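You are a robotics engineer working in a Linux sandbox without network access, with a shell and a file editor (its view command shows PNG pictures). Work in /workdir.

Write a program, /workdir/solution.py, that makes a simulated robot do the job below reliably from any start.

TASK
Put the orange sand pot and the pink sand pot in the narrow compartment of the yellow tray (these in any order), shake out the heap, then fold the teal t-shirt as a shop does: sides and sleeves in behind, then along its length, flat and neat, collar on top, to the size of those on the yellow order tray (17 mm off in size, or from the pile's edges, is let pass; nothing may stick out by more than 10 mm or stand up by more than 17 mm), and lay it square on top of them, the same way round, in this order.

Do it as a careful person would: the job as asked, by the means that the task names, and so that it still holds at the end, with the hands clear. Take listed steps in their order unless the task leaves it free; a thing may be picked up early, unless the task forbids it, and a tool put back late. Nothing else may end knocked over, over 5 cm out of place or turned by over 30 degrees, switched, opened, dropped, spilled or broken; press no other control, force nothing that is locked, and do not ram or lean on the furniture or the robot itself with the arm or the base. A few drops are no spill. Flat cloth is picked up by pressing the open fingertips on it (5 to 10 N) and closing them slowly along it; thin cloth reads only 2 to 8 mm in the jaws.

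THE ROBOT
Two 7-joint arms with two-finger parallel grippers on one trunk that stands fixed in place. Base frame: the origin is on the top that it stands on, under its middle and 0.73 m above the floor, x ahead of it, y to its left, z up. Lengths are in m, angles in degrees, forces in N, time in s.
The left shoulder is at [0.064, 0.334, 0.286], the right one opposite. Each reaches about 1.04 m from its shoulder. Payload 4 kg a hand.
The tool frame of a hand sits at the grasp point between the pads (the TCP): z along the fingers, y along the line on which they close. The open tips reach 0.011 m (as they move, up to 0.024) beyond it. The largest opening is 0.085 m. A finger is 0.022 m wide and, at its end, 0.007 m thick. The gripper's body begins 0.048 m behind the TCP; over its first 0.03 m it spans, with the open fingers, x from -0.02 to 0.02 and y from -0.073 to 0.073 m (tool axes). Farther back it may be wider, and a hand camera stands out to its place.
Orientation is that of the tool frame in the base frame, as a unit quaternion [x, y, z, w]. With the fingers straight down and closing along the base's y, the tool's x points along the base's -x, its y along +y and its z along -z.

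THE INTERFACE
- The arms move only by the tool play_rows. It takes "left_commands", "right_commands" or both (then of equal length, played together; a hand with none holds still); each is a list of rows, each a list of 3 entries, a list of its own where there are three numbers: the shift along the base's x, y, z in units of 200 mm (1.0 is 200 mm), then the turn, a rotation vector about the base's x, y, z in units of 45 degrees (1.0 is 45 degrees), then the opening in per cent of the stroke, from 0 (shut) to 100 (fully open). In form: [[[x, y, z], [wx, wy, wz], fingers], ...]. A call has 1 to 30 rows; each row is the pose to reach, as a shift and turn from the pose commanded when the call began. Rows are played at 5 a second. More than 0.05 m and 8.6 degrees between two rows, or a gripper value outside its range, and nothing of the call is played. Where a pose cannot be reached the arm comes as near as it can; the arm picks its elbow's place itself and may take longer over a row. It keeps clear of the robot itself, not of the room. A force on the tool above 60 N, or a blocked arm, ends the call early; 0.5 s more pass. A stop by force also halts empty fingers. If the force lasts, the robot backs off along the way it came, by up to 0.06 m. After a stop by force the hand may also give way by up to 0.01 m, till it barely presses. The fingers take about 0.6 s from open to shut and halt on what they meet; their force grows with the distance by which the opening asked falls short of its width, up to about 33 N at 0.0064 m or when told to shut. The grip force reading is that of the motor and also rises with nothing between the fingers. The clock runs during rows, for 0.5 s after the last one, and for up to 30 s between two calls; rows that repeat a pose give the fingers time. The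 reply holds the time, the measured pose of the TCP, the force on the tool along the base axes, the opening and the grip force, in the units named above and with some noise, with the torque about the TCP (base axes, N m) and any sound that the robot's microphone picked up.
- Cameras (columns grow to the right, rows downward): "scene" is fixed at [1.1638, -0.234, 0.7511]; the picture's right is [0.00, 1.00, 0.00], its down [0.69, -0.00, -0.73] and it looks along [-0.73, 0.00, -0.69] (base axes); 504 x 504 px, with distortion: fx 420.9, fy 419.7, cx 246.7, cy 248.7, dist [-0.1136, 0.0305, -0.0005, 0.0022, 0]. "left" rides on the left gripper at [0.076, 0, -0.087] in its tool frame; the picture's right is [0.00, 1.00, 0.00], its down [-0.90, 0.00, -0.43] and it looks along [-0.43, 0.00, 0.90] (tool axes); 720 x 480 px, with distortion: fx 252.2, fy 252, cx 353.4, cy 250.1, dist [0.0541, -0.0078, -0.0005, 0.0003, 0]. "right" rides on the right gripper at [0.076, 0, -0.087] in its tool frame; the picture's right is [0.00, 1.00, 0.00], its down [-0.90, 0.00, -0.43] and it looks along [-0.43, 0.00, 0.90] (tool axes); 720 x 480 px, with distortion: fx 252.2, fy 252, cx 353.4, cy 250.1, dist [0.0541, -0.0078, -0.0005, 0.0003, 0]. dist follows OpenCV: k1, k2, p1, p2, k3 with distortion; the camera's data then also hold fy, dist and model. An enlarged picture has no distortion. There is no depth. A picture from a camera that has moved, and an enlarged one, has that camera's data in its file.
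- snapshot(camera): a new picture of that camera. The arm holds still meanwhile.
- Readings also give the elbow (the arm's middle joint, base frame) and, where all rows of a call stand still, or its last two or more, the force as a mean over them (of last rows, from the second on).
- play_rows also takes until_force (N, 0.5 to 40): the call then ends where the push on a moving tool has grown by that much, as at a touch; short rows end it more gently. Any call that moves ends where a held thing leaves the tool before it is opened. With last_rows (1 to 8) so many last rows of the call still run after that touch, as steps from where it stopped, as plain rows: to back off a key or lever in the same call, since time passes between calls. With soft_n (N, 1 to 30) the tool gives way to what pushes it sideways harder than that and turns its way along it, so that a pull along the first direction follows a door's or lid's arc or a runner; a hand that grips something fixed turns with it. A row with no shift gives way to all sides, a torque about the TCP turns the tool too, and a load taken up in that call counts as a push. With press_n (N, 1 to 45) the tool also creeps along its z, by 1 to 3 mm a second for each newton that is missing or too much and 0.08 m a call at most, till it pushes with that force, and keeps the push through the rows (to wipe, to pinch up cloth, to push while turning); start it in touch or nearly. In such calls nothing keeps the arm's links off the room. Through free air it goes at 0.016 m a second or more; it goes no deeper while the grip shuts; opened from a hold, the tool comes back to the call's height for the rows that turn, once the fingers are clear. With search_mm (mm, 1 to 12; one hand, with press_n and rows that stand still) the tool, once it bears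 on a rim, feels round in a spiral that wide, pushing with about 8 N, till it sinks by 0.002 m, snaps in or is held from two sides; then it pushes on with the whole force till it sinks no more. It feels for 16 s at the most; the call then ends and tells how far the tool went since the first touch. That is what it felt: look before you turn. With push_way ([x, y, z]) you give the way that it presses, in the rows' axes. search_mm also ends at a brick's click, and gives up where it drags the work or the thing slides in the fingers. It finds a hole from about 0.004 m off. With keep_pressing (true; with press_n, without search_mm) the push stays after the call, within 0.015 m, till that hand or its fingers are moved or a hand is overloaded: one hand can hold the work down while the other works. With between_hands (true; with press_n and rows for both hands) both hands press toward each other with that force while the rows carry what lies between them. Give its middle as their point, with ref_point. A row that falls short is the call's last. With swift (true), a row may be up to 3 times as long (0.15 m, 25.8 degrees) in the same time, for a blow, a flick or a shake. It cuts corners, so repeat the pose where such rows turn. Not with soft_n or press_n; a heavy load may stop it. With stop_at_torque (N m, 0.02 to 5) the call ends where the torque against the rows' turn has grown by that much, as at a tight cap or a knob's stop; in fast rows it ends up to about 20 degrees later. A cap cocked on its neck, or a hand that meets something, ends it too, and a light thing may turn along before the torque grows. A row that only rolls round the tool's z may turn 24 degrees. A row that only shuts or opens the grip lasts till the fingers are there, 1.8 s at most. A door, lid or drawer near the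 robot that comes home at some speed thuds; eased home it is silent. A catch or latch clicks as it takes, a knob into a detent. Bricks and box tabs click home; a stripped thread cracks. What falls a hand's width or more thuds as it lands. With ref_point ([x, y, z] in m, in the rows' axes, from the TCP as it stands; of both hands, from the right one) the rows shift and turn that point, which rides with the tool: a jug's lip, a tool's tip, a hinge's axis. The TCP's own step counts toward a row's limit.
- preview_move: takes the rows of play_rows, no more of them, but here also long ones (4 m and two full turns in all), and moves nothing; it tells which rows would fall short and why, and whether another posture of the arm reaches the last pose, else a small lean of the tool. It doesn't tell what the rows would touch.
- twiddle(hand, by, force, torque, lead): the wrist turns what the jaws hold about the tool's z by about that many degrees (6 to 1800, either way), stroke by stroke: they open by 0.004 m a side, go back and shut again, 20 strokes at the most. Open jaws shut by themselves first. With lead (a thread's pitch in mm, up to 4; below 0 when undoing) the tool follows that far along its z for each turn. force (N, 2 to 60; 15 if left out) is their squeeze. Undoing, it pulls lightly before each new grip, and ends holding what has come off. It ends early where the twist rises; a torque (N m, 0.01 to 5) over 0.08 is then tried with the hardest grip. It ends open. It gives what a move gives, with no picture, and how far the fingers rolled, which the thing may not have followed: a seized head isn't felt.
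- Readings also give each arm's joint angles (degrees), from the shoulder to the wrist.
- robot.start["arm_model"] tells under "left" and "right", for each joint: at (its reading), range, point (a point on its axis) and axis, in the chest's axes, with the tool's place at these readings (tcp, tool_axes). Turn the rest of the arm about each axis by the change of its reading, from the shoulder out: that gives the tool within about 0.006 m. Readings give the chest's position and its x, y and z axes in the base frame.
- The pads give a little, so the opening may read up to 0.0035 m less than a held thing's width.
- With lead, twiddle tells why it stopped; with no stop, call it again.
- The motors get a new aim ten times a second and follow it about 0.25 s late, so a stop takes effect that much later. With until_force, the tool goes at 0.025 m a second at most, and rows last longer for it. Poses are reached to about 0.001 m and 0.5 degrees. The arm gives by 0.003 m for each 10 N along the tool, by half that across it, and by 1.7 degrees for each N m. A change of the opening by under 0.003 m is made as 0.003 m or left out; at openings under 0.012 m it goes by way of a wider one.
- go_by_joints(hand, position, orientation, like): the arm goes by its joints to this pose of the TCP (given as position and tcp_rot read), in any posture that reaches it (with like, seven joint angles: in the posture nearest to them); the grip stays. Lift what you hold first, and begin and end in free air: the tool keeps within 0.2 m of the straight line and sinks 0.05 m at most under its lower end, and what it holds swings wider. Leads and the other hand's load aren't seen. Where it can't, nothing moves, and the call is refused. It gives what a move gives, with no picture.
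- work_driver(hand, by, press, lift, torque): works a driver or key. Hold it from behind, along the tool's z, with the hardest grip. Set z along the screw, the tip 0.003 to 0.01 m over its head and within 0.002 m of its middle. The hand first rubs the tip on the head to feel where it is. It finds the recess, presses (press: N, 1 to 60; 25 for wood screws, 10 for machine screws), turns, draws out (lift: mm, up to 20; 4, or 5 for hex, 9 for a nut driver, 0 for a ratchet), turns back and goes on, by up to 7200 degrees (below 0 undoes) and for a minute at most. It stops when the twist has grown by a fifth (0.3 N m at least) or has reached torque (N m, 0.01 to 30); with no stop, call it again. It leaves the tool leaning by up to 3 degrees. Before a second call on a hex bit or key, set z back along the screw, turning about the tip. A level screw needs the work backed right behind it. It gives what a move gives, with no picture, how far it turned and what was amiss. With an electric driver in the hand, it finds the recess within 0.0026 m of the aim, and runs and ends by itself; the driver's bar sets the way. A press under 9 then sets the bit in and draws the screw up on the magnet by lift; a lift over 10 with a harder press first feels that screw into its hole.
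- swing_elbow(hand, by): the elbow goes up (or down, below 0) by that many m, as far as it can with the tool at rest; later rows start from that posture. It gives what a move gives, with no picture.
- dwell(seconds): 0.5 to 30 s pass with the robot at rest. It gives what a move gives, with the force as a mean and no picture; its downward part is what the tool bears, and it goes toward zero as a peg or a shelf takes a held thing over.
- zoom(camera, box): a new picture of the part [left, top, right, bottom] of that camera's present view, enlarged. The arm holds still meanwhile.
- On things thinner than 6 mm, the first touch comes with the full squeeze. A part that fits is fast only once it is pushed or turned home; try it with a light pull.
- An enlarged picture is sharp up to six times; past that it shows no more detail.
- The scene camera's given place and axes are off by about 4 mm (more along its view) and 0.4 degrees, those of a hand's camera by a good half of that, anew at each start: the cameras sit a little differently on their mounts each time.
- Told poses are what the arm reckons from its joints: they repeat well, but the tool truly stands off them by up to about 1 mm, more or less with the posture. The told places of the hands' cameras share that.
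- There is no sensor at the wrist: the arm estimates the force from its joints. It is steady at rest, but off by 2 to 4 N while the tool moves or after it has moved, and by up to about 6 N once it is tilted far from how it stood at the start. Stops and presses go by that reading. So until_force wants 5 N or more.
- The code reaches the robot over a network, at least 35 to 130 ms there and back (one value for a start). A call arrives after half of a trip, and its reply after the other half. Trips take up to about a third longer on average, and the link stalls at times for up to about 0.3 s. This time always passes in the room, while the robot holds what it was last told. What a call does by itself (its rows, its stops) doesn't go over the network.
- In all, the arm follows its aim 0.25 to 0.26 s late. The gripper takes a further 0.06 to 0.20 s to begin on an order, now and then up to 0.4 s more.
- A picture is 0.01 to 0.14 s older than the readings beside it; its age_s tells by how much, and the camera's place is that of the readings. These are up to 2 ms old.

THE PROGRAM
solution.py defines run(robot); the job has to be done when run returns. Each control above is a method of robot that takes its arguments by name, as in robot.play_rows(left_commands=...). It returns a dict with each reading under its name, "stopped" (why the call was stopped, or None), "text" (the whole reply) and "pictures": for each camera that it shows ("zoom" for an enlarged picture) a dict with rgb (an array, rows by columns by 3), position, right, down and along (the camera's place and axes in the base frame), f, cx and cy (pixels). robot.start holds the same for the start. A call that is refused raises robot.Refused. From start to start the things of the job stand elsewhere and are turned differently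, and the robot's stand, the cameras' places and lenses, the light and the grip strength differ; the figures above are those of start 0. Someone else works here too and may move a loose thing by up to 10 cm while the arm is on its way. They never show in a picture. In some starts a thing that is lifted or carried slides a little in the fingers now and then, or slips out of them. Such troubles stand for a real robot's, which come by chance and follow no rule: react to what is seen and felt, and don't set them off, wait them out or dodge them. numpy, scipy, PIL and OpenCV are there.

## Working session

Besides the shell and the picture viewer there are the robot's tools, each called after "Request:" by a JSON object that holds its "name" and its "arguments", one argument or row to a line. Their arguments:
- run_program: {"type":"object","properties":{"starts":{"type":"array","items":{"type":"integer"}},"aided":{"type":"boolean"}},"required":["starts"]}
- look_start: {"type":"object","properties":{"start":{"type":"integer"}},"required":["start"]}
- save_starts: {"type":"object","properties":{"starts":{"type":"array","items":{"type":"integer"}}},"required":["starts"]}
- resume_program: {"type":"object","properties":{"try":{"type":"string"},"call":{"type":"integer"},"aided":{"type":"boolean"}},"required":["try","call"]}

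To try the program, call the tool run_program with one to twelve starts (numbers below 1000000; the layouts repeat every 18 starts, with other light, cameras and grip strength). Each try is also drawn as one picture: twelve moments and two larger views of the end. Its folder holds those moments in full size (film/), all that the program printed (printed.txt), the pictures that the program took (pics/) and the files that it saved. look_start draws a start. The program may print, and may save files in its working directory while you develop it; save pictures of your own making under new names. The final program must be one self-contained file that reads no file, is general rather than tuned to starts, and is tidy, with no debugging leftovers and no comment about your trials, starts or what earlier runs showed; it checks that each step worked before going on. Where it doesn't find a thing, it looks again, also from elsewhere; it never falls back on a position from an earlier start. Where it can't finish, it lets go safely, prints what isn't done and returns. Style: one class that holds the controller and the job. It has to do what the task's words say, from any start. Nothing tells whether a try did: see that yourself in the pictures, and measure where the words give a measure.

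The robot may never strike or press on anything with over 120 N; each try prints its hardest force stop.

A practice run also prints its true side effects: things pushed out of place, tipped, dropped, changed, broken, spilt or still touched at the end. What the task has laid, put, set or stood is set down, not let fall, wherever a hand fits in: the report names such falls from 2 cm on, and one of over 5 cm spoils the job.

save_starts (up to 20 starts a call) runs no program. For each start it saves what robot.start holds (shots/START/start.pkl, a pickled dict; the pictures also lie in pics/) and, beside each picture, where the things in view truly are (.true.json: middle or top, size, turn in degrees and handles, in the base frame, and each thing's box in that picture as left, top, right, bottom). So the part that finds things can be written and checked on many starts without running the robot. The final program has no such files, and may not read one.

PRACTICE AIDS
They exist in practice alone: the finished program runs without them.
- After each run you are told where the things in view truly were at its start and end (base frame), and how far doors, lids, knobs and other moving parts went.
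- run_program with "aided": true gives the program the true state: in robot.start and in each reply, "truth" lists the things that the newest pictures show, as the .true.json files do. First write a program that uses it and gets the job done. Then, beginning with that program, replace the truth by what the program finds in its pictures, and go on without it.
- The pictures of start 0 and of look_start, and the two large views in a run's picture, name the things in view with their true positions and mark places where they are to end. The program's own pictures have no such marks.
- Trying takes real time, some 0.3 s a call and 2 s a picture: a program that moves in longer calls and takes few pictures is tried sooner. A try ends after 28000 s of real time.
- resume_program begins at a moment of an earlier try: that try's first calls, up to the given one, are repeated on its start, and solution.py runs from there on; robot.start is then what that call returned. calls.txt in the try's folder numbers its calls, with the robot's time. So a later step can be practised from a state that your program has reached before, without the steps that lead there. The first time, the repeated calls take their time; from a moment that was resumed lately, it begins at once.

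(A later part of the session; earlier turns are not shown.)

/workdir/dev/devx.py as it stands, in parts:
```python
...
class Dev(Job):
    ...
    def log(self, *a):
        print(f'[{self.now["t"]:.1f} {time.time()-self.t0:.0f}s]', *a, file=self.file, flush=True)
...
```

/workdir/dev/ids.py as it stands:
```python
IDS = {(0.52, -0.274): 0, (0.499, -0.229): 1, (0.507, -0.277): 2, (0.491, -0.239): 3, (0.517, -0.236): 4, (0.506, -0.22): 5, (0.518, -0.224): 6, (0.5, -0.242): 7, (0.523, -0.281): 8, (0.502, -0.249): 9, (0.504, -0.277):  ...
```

View /tmp/m.png

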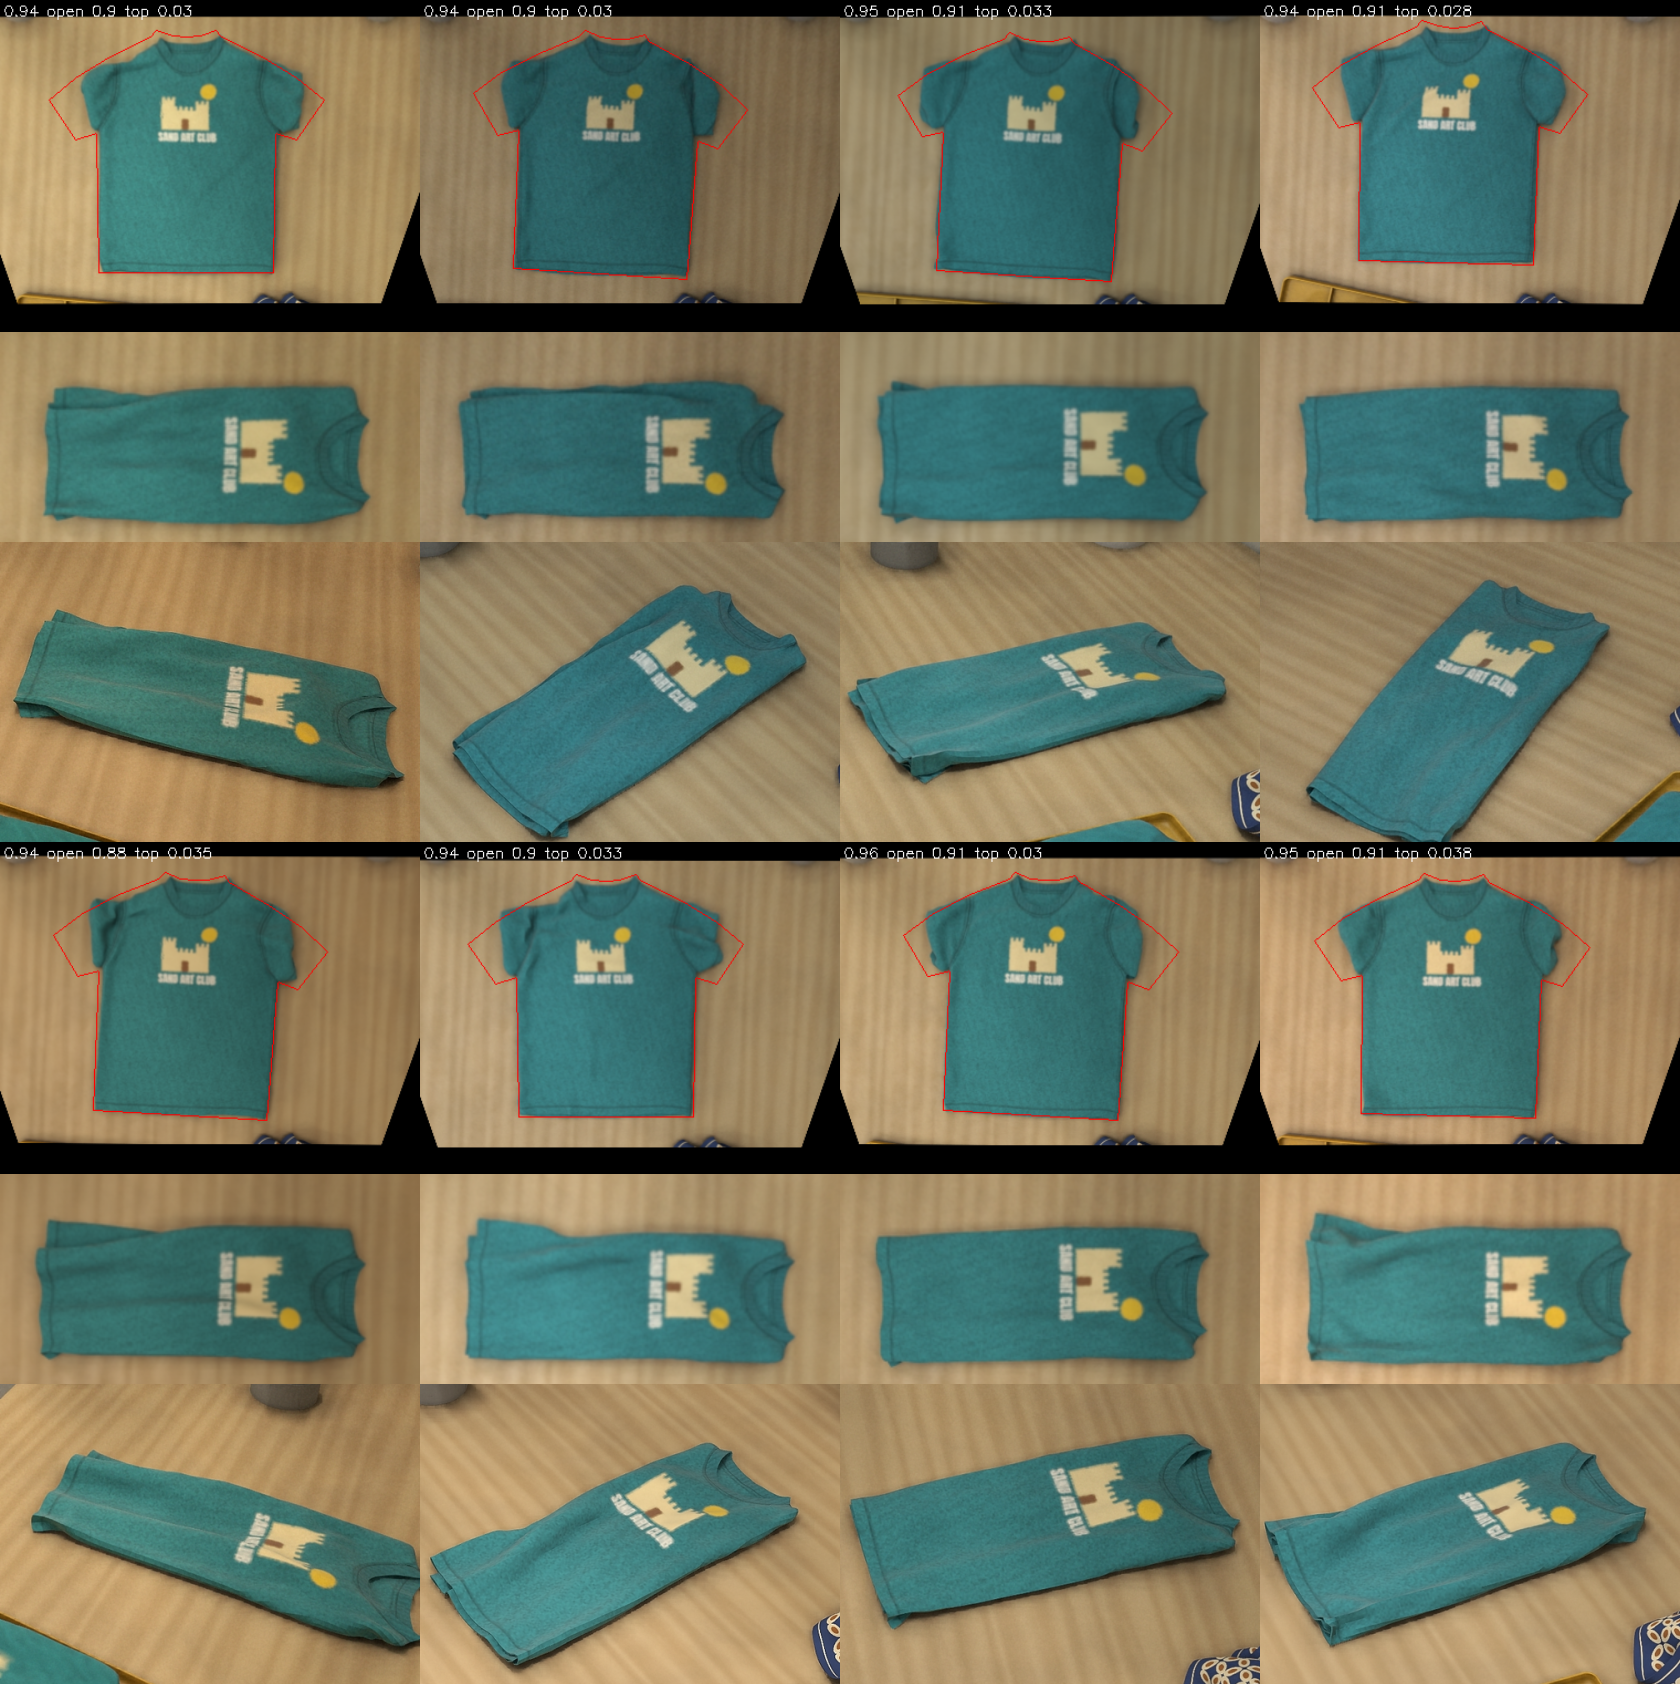

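```bash
cd /workdir/dev; cat > ins.py <<'E'
# offline inspection of packs
import sys,glob,cv2,json,re,numpy as np,pickle,os
from types import SimpleNamespace as namespace
def load(f):
    j=json.load(open(f[:-3]+'json')); j['rgb']=cv2.GaussianBlur(cv2.imread(f)[:,:,::-1].astype('f'),(0,0),0.8); return j
def top_view(p,z,spots):
    rays=np.stack([spots.real,spots.imag,z+0*spots.real],-1)-p['position']; d=rays@p['along']
    return cv2.remap(p['rgb'],(p['cx']+p['f']*(rays@p['right'])/d).astype('f'),(p['cy']+p['f']*(rays@p['down'])/d).astype('f'),1)
def case(key,which):
    D='/workdir/runs/'+key.replace('_','_start'); L=open(D+'/log.txt').read().split('\n')
    l=[x for x in L if 'POTS DONE' in x][0]; pile=eval(l[l.rindex('namespace'):])
    TT=[eval(x[x.index('{'):]) for x in L if re.search(r'\] (laid|patted|again) \{',x)]
    al=[f for f in sorted(glob.glob(D+'/pics/*_zoom.png')) if json.load(open(f[:-3]+'json'))['position'][2]<0.6]
    fs=al[-3*len(TT):][3*which:3*which+3]
    P=[load(f) for f in fs]; w=load(al[0])['rgb'].reshape(-1,3); w=np.median(w/(w[:,:1]+.1),0).astype('f')
    for p in P: p['rgb']=p['rgb']/w
    return pile,P,TT[which]
local=np.arange(-0.15,0.15,0.001)+1j*np.arange(-0.135,0.135,0.001)[:,None]
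def heights(P,spots,s=4):
    levels,costs=np.arange(0.03,0.11,0.001),[]
    for z in levels:
        G=[]
        for p in P:
            g=np.log(top_view(p,z,spots).sum(-1)+10); g=g-cv2.GaussianBlur(g,(0,0),3)
            G.append(g/np.sqrt(cv2.GaussianBlur(g**2,(0,0),3)+1e-6))
        costs.append(cv2.GaussianBlur(np.var(G,axis=0),(0,0),s))
    return np.argmin(costs,axis=0).astype('B'),np.min(costs,axis=0)
if __name__=='__main__':
    ims=[]
    for key in sys.argv[1].split(','):
        pile,P,T=case(key,int(sys.argv[2])); spots=pile.at+pile.collar*local
        H,C=heights(P,spots,3); H=cv2.medianBlur(H,9)*0.001+0.03
        v=top_view(P[2],0.064,spots); g=np.log(v.sum(-1)+10)
        g=cv2.GaussianBlur(g,(0,0),sigmaX=5,sigmaY=1); val=cv2.morphologyEx(g,cv2.MORPH_BLACKHAT,np.ones((11,1),'B'))
        a=np.clip(v*np.array([1,.8,.5])*200/np.percentile(v[...,0],90),0,255).astype('B')[:,:,::-1].copy()
        h=cv2.applyColorMap(np.clip((H-0.04)/0.045*255,0,255).astype('B'),cv2.COLORMAP_TURBO)
        b=cv2.applyColorMap(np.clip(val/0.3*255,0,255).astype('B'),cv2.COLORMAP_INFERNO)
        cv2.putText(a,f"{key} {T['top_z']}",(3,15),0,.5,(255,255,255),1); ims.append(np.hstack([a,h,b]))
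    while len(ims)%2: ims.append(ims[0]*0)
    cv2.imwrite('/tmp/m.png',np.vstack([np.hstack(ims[i:i+2]) for i in range(0,len(ims),2)]))
E
python3 ins.py 027_113,027_114,027_115,027_116,027_117,027_118,027_119,027_120,027_121,027_122 2
```

```text
(no output)
```

View /tmp/m.png

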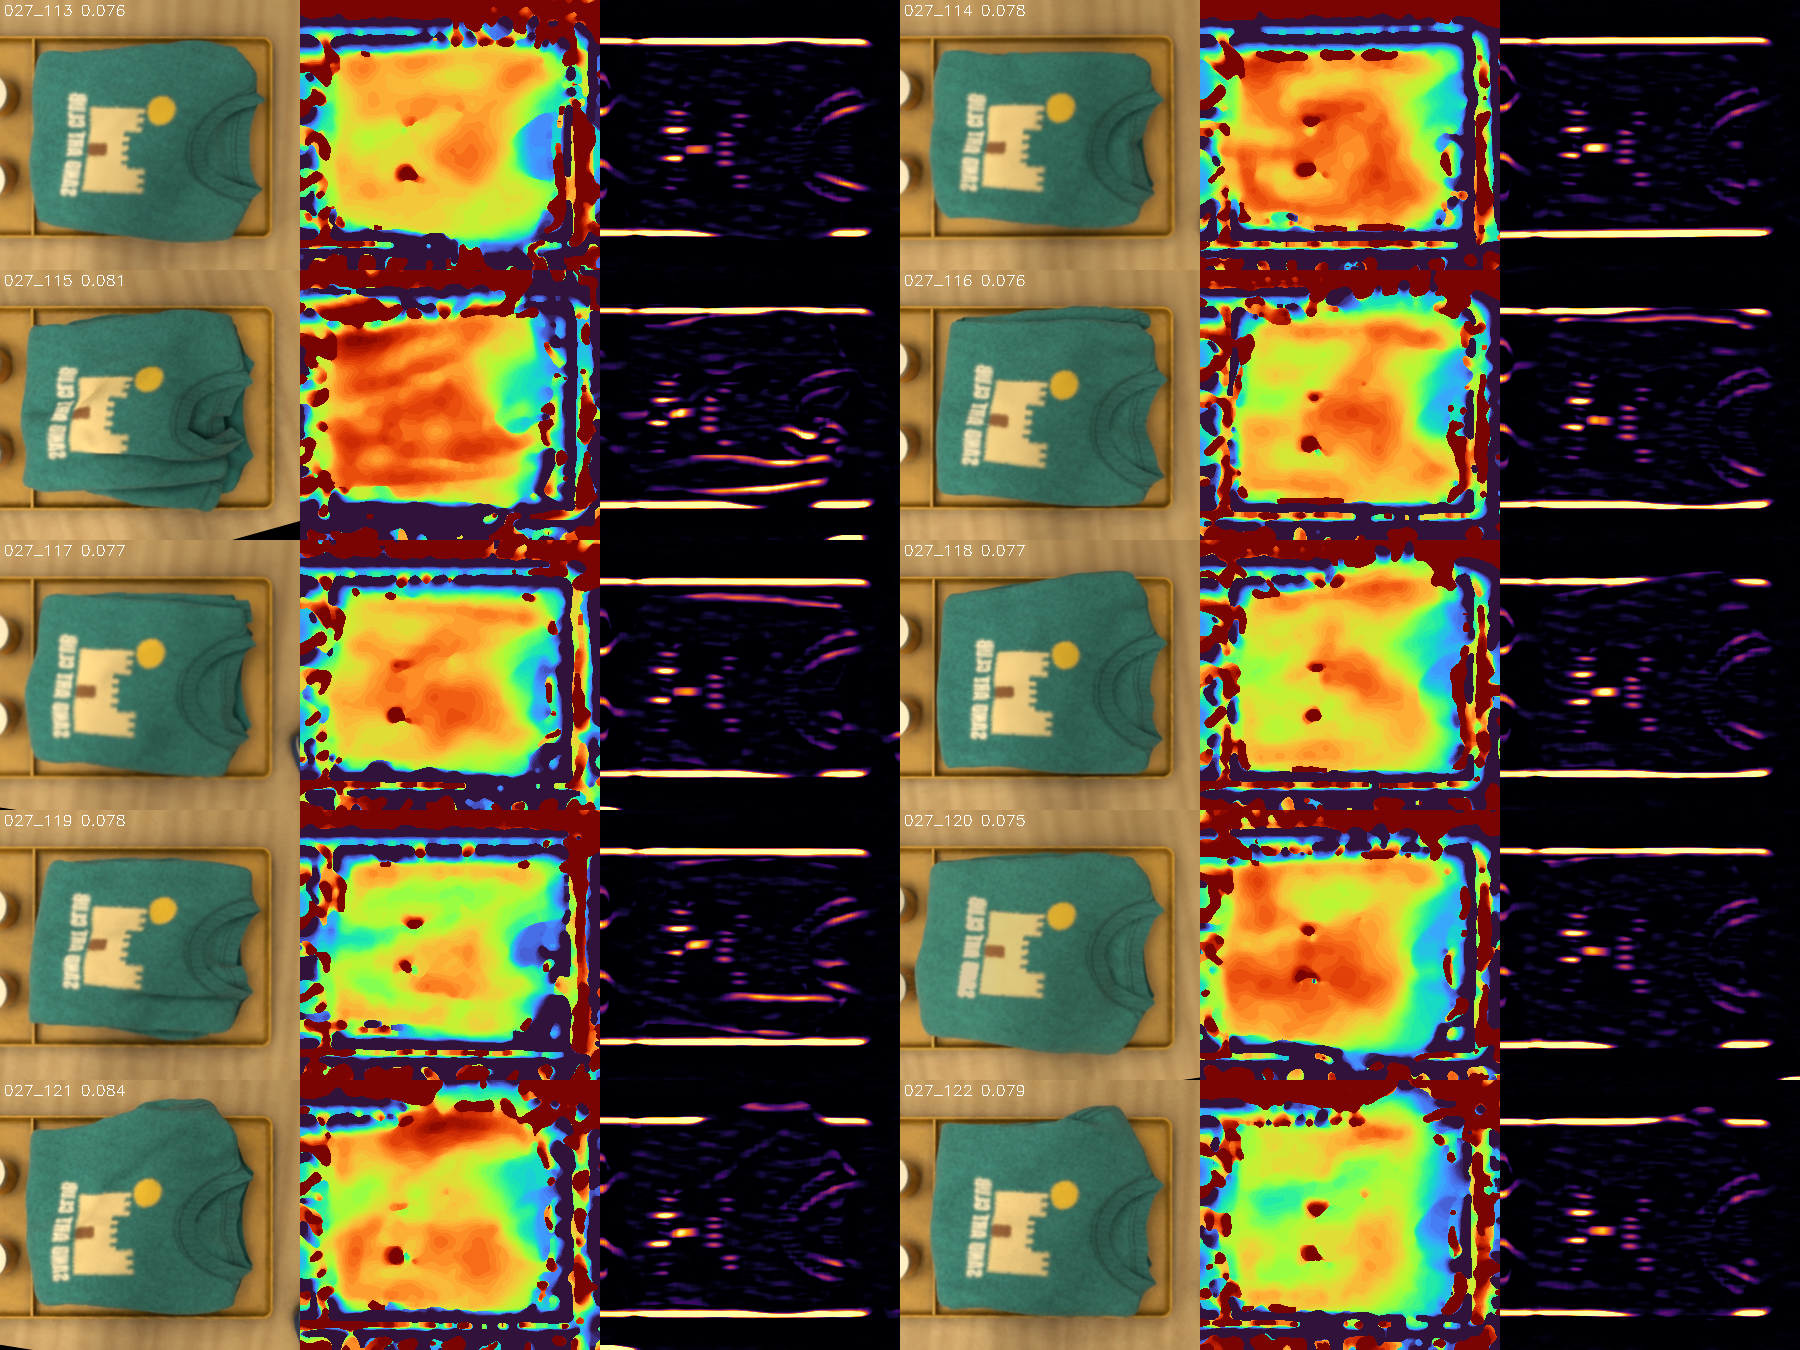

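```bash
cd /workdir/dev; cat > /tmp/fe.py <<'E'
import re,glob,numpy as np
R=[]
for D in sorted(glob.glob('/workdir/runs/02[57]_start*')):
    L=open(D+'/log.txt').read().split('\n')
    if not any('PILE DONE' in l for l in L): continue
    V=eval(L[0][L[0].index('{'):])
    for i,l in enumerate(L):
        if '] truth' in l: t=eval(l[l.index('{'):l.rindex('}')+1])
        if '] fit' in l: fit=eval(l[l.index('[',5+l.index('] fit')):l.rindex(']')+1]); tf=t
        if 'SPREAD DONE' in l: pin=eval(L[i+1][L[i+1].index('{'):L[i+1].index('}')+1])
        if '] strip (' in l:
            m=re.search(r'strip \((.*?)\) (\S+) len (\S+) widths (.*)',l); top=complex(m[1]); d=np.exp(1j*np.radians(float(m[2]))); w=eval(m[4]); ts=t; break
    loc=lambda p:(complex(*p[:2])-complex(*fit[:2]))/np.exp(1j*fit[2])+0.2185
    n=loc(tf['neck']); pl=[loc([p.real,p.imag]) for p in pin.values()]; ns=((complex(*ts['neck'][:2])-top)/d).imag
    gaps=[re.search(r'gap (\S+)',l)[1] for l in L if ' hung ' in l]
    far=w[1]/2-ns; near=w[1]/2+ns
    print(D[14:],V['narrow'][0],f"neck {n.real*1e3:.0f},{n.imag*1e3:.0f} pinch {pl[0].real*1e3:.0f},{pl[0].imag*1e3:.0f} {pl[1].real*1e3:.0f},{pl[1].imag*1e3:.0f} pinch-neck {(pl[0].imag-n.imag)*1e3:.0f} far {far*1e3:.0f} near {near*1e3:.0f} top x {top.real:.3f} farx {top.real+w[1]/2:.3f} nearx {top.real-w[1]/2:.3f}",gaps)
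    R.append((pl[0].imag-n.imag,far,near,V['narrow'][0],n.imag))
R=np.array(R); print(np.corrcoef(R.T).round(2), R.std(0), R.mean(0))
E
python3 /tmp/fe.py; ls ../runs/027_start115/pics | head -24 | tr '\n' ' '
```

```text
025_start100 0.058 neck 16,-2 pinch 46,88 411,86 pinch-neck 90 far 87 near 83 top x 0.389 farx 0.474 nearx 0.304 ['0.0032', '0.0032']
025_start101 0.052 neck 17,-2 pinch 42,91 412,89 pinch-neck 94 far 93 near 83 top x 0.383 farx 0.471 nearx 0.295 ['0.0029', '0.0036']
025_start102 0.058 neck 12,4 pinch 45,88 418,86 pinch-neck 84 far 83 near 87 top x 0.397 farx 0.482 nearx 0.312 ['0.0023', '0.0023']
025_start103 0.052 neck 16,10 pinch 44,91 414,89 pinch-neck 81 far 80 near 96 top x 0.389 farx 0.477 nearx 0.301 ['0.0031', '0.0031']
025_start104 0.058 neck 21,7 pinch 48,88 418,86 pinch-neck 81 far 87 near 93 top x 0.394 farx 0.484 nearx 0.304 ['0.0031', '0.0035']
025_start105 0.052 neck 17,7 pinch 45,91 413,89 pinch-neck 84 far 86 near 90 top x 0.388 farx 0.476 nearx 0.300 ['0.0031', '0.0037']
025_start106 0.058 neck 18,11 pinch 48,88 420,86 pinch-neck 77 far 78 near 100 top x 0.388 farx 0.477 nearx 0.299 ['0.0032', '0.0036']
025_start107 0.052 neck 20,6 pinch 43,91 416,89 pinch-neck 85 far 86 near 92 top x 0.385 farx 0.474 nearx 0.296 ['0.0028', '0.0024']
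025_start108 0.058 neck 4,9 pinch 39,88 418,86 pinch-neck 79 far 87 near 89 top x 0.397 farx 0.485 nearx 0.309 ['0.0036', '0.0036']
025_start109 0.052 neck 7,-1 pinch 45,91 414,89 pinch-neck 91 far 90 near 88 top x 0.389 farx 0.478 nearx 0.300 ['0.0033', '0.0035']
025_start111 0.052 neck 16,9 pinch 42,91 417,89 pinch-neck 82 far 90 near 84 top x 0.391 farx 0.478 nearx 0.304 ['0.0032', '0.0028']
027_start113 0.052 neck 16,12 pinch 40,90 413,89 pinch-neck 79 far 80 near 100 top x 0.390 farx 0.480 nearx 0.300 ['0.003', '0.0022']
027_start114 0.052 neck 16,-1 pinch 47,90 417,88 pinch-neck 91 far 92 near 76 top x 0.399 farx 0.483 nearx 0.315 ['0.0032', '0.0036']
027_start115 0.052 neck 15,11 pinch 42,91 417,89 pinch-neck 80 far 79 near 97 top x 0.387 farx 0.475 nearx 0.299 ['0.0042', '0.0042']
027_start116 0.052 neck 16,3 pinch 46,91 416,89 pinch-neck 88 far 93 near 83 top x 0.394 farx 0.482 nearx 0.306 ['0.0032', '0.0024']
027_start117 0.052 neck 18,8 pinch 45,91 420,89 pinch-neck 83 far 75 near 91 top x 0.387 farx 0.470 nearx 0.304 ['0.0031', '0.0029']
027_start118 0.046 neck 15,-2 pinch 48,93 413,92 pinch-neck 96 far 101 near 75 top x 0.390 farx 0.478 nearx 0.302 ['0.0032', '0.0027']
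027_start119 0.046 neck 23,8 pinch 49,93 421,91 pinch-neck 85 far 77 near 97 top x 0.384 farx 0.471 nearx 0.297 ['0.0032', '0.0032']
027_start120 0.046 neck 18,23 pinch 38,94 416,92 pinch-neck 71 far 85 near 101 top x 0.393 farx 0.486 nearx 0.300 ['0.0031', '0.0027']
027_start121 0.046 neck 16,5 pinch 44,94 416,92 pinch-neck 89 far 85 near 91 top x 0.385 farx 0.473 nearx 0.297 ['0.0032', '0.0036']
027_start122 0.046 neck 17,-0 pinch 49,94 413,92 pinch-neck 94 far 96 near 84 top x 0.394 farx 0.484 nearx 0.304 ['0.0031', '0.0028']
[[ 1.    0.68 -0.82 -0.25 -0.95]
 [ 0.68  1.   -0.8  -0.23 -0.62]
 [-0.82 -0.8   1.    0.04  0.83]
 [-0.25 -0.23  0.04  1.   -0.06]
 [-0.95 -0.62  0.83 -0.06  1.  ]] [0.00615459 0.00646635 0.00726203 0.00414039 0.00600181] [0.0849181  0.08619066 0.08952363 0.052      0.00592234]
000_left.json 000_left.png 000_right.json 000_right.png 000_scene.json 000_scene.png 007_zoom.json 007_zoom.png 010_zoom.json 010_zoom.png 012_zoom.json 012_zoom.png 017_zoom.json 017_zoom.png 019_zoom.json 019_zoom.png 021_zoom.json 021_zoom.png 024_zoom.json 024_zoom.png 035_zoom.json 035_zoom.png 037_zoom.json 037_zoom.png 
```

```bash
cd /workdir/dev; ls -la; wc -l main.py tray.py fold11.py devx.py; cat mk.sh
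```

```text
total 532
drwxr-xr-x 3 agent agent  4096 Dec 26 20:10 .
drwxr-xr-x 8 agent agent  4096 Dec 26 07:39 ..
-rw-r--r-- 1 agent agent  6686 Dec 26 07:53 base.py
-rw-r--r-- 1 agent agent  1026 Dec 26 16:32 cl.py
-rw-r--r-- 1 agent agent  1004 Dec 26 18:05 cl2.py
-rw-r--r-- 1 agent agent  1059 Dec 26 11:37 cs.py
-rw-r--r-- 1 agent agent  7887 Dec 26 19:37 devx.py
-rw-r--r-- 1 agent agent   312 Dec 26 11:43 dry.py
-rw-r--r-- 1 agent agent  1263 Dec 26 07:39 e1.py
-rw-r--r-- 1 agent agent  1106 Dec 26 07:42 e2.py
-rw-r--r-- 1 agent agent  1224 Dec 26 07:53 e3.py
-rw-r--r-- 1 agent agent 10701 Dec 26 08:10 e4.py
-rw-r--r-- 1 agent agent  6603 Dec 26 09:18 fold1.py
-rw-r--r-- 1 agent agent  7367 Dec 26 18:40 fold10.py
-rw-r--r-- 1 agent agent  7382 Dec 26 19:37 fold11.py
-rw-r--r-- 1 agent agent  6619 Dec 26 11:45 fold2.py
-rw-r--r-- 1 agent agent  9593 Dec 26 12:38 fold3.py
-rw-r--r-- 1 agent agent  7956 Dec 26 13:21 fold4.py
-rw-r--r-- 1 agent agent  7679 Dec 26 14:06 fold5.py
-rw-r--r-- 1 agent agent  8984 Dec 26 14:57 fold6.py
-rw-r--r-- 1 agent agent 10187 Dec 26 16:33 fold7.py
-rw-r--r-- 1 agent agent 11565 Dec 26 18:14 fold8.py
-rw-r--r-- 1 agent agent 11000 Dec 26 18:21 fold9.py
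-rw-r--r-- 1 agent agent  1917 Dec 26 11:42 ft.py
-rw-r--r-- 1 agent agent  1641 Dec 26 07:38 geo.py
-rw-r--r-- 1 agent agent  2081 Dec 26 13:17 hm.py
-rw-r--r-- 1 agent agent   889 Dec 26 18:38 hr.py
-rw-r--r-- 1 agent agent  1083 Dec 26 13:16 hv.py
-rw-r--r-- 1 agent agent   367 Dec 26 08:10 ids.py
-rw-r--r-- 1 agent agent  2535 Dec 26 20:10 ins.py
-rw-r--r-- 1 agent agent 30488 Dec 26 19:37 main.py
-rw-r--r-- 1 agent agent 27378 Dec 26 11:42 main_008.py
-rw-r--r-- 1 agent agent 29134 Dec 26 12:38 main_012.py
-rw-r--r-- 1 agent agent 30174 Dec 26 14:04 main_014.py
-rw-r--r-- 1 agent agent 30230 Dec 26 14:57 main_015.py
-rwxr-xr-x 1 agent agent   133 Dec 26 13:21 mk.sh
-rw-r--r-- 1 agent agent  4205 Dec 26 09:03 mock.py
-rw-r--r-- 1 agent agent   545 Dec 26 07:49 mont.py
-rw-r--r-- 1 agent agent   876 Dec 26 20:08 ns.py
-rw-r--r-- 1 agent agent   524 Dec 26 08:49 o1.py
-rw-r--r-- 1 agent agent   696 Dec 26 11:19 o2.py
-rw-r--r-- 1 agent agent  4187 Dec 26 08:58 per.py
-rw-r--r-- 1 agent agent  2808 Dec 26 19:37 po.py
-rw-r--r-- 1 agent agent   484 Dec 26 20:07 real.py
-rw-r--r-- 1 agent agent   839 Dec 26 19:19 res.py
-rw-r--r-- 1 agent agent   580 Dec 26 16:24 rv.py
-rw-r--r-- 1 agent agent   943 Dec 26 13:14 sm.py
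-rw-r--r-- 1 agent agent 48857 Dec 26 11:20 sol_008.py
-rw-r--r-- 1 agent agent   774 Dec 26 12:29 sv.py
-rw-r--r-- 1 agent agent   609 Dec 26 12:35 sv2.py
-rw-r--r-- 1 agent agent   731 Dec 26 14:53 sv3.py
-rw-r--r-- 1 agent agent   718 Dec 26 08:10 t4.py
-rw-r--r-- 1 agent agent   285 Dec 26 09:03 t5.py
-rw-r--r-- 1 agent agent   817 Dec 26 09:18 t6.py
-rw-r--r-- 1 agent agent  1104 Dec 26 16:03 tab.py
-rw-r--r-- 1 agent agent   794 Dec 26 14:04 tl.py
-rw-r--r-- 1 agent agent  1168 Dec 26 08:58 tp.py
-rw-r--r-- 1 agent agent  6127 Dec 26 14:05 tray.py
-rw-r--r-- 1 agent agent  5906 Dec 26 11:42 tray_008.py
-rw-r--r-- 1 agent agent  5771 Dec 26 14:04 tray_014.py
-rw-r--r-- 1 agent agent  1110 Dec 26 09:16 tt.py
drwxr-xr-x 2 agent agent  4096 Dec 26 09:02 v1
-rw-r--r-- 1 agent agent   831 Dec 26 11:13 vm.py
  577 main.py
  108 tray.py
  128 fold11.py
  136 devx.py
  949 total
#!/bin/bash
# usage: mk.sh fold4.py [dry|real]
cd /workdir/dev; cat main.py tray.py $1 ids.py devx.py ${2:-real}.py > ../solution.py
```

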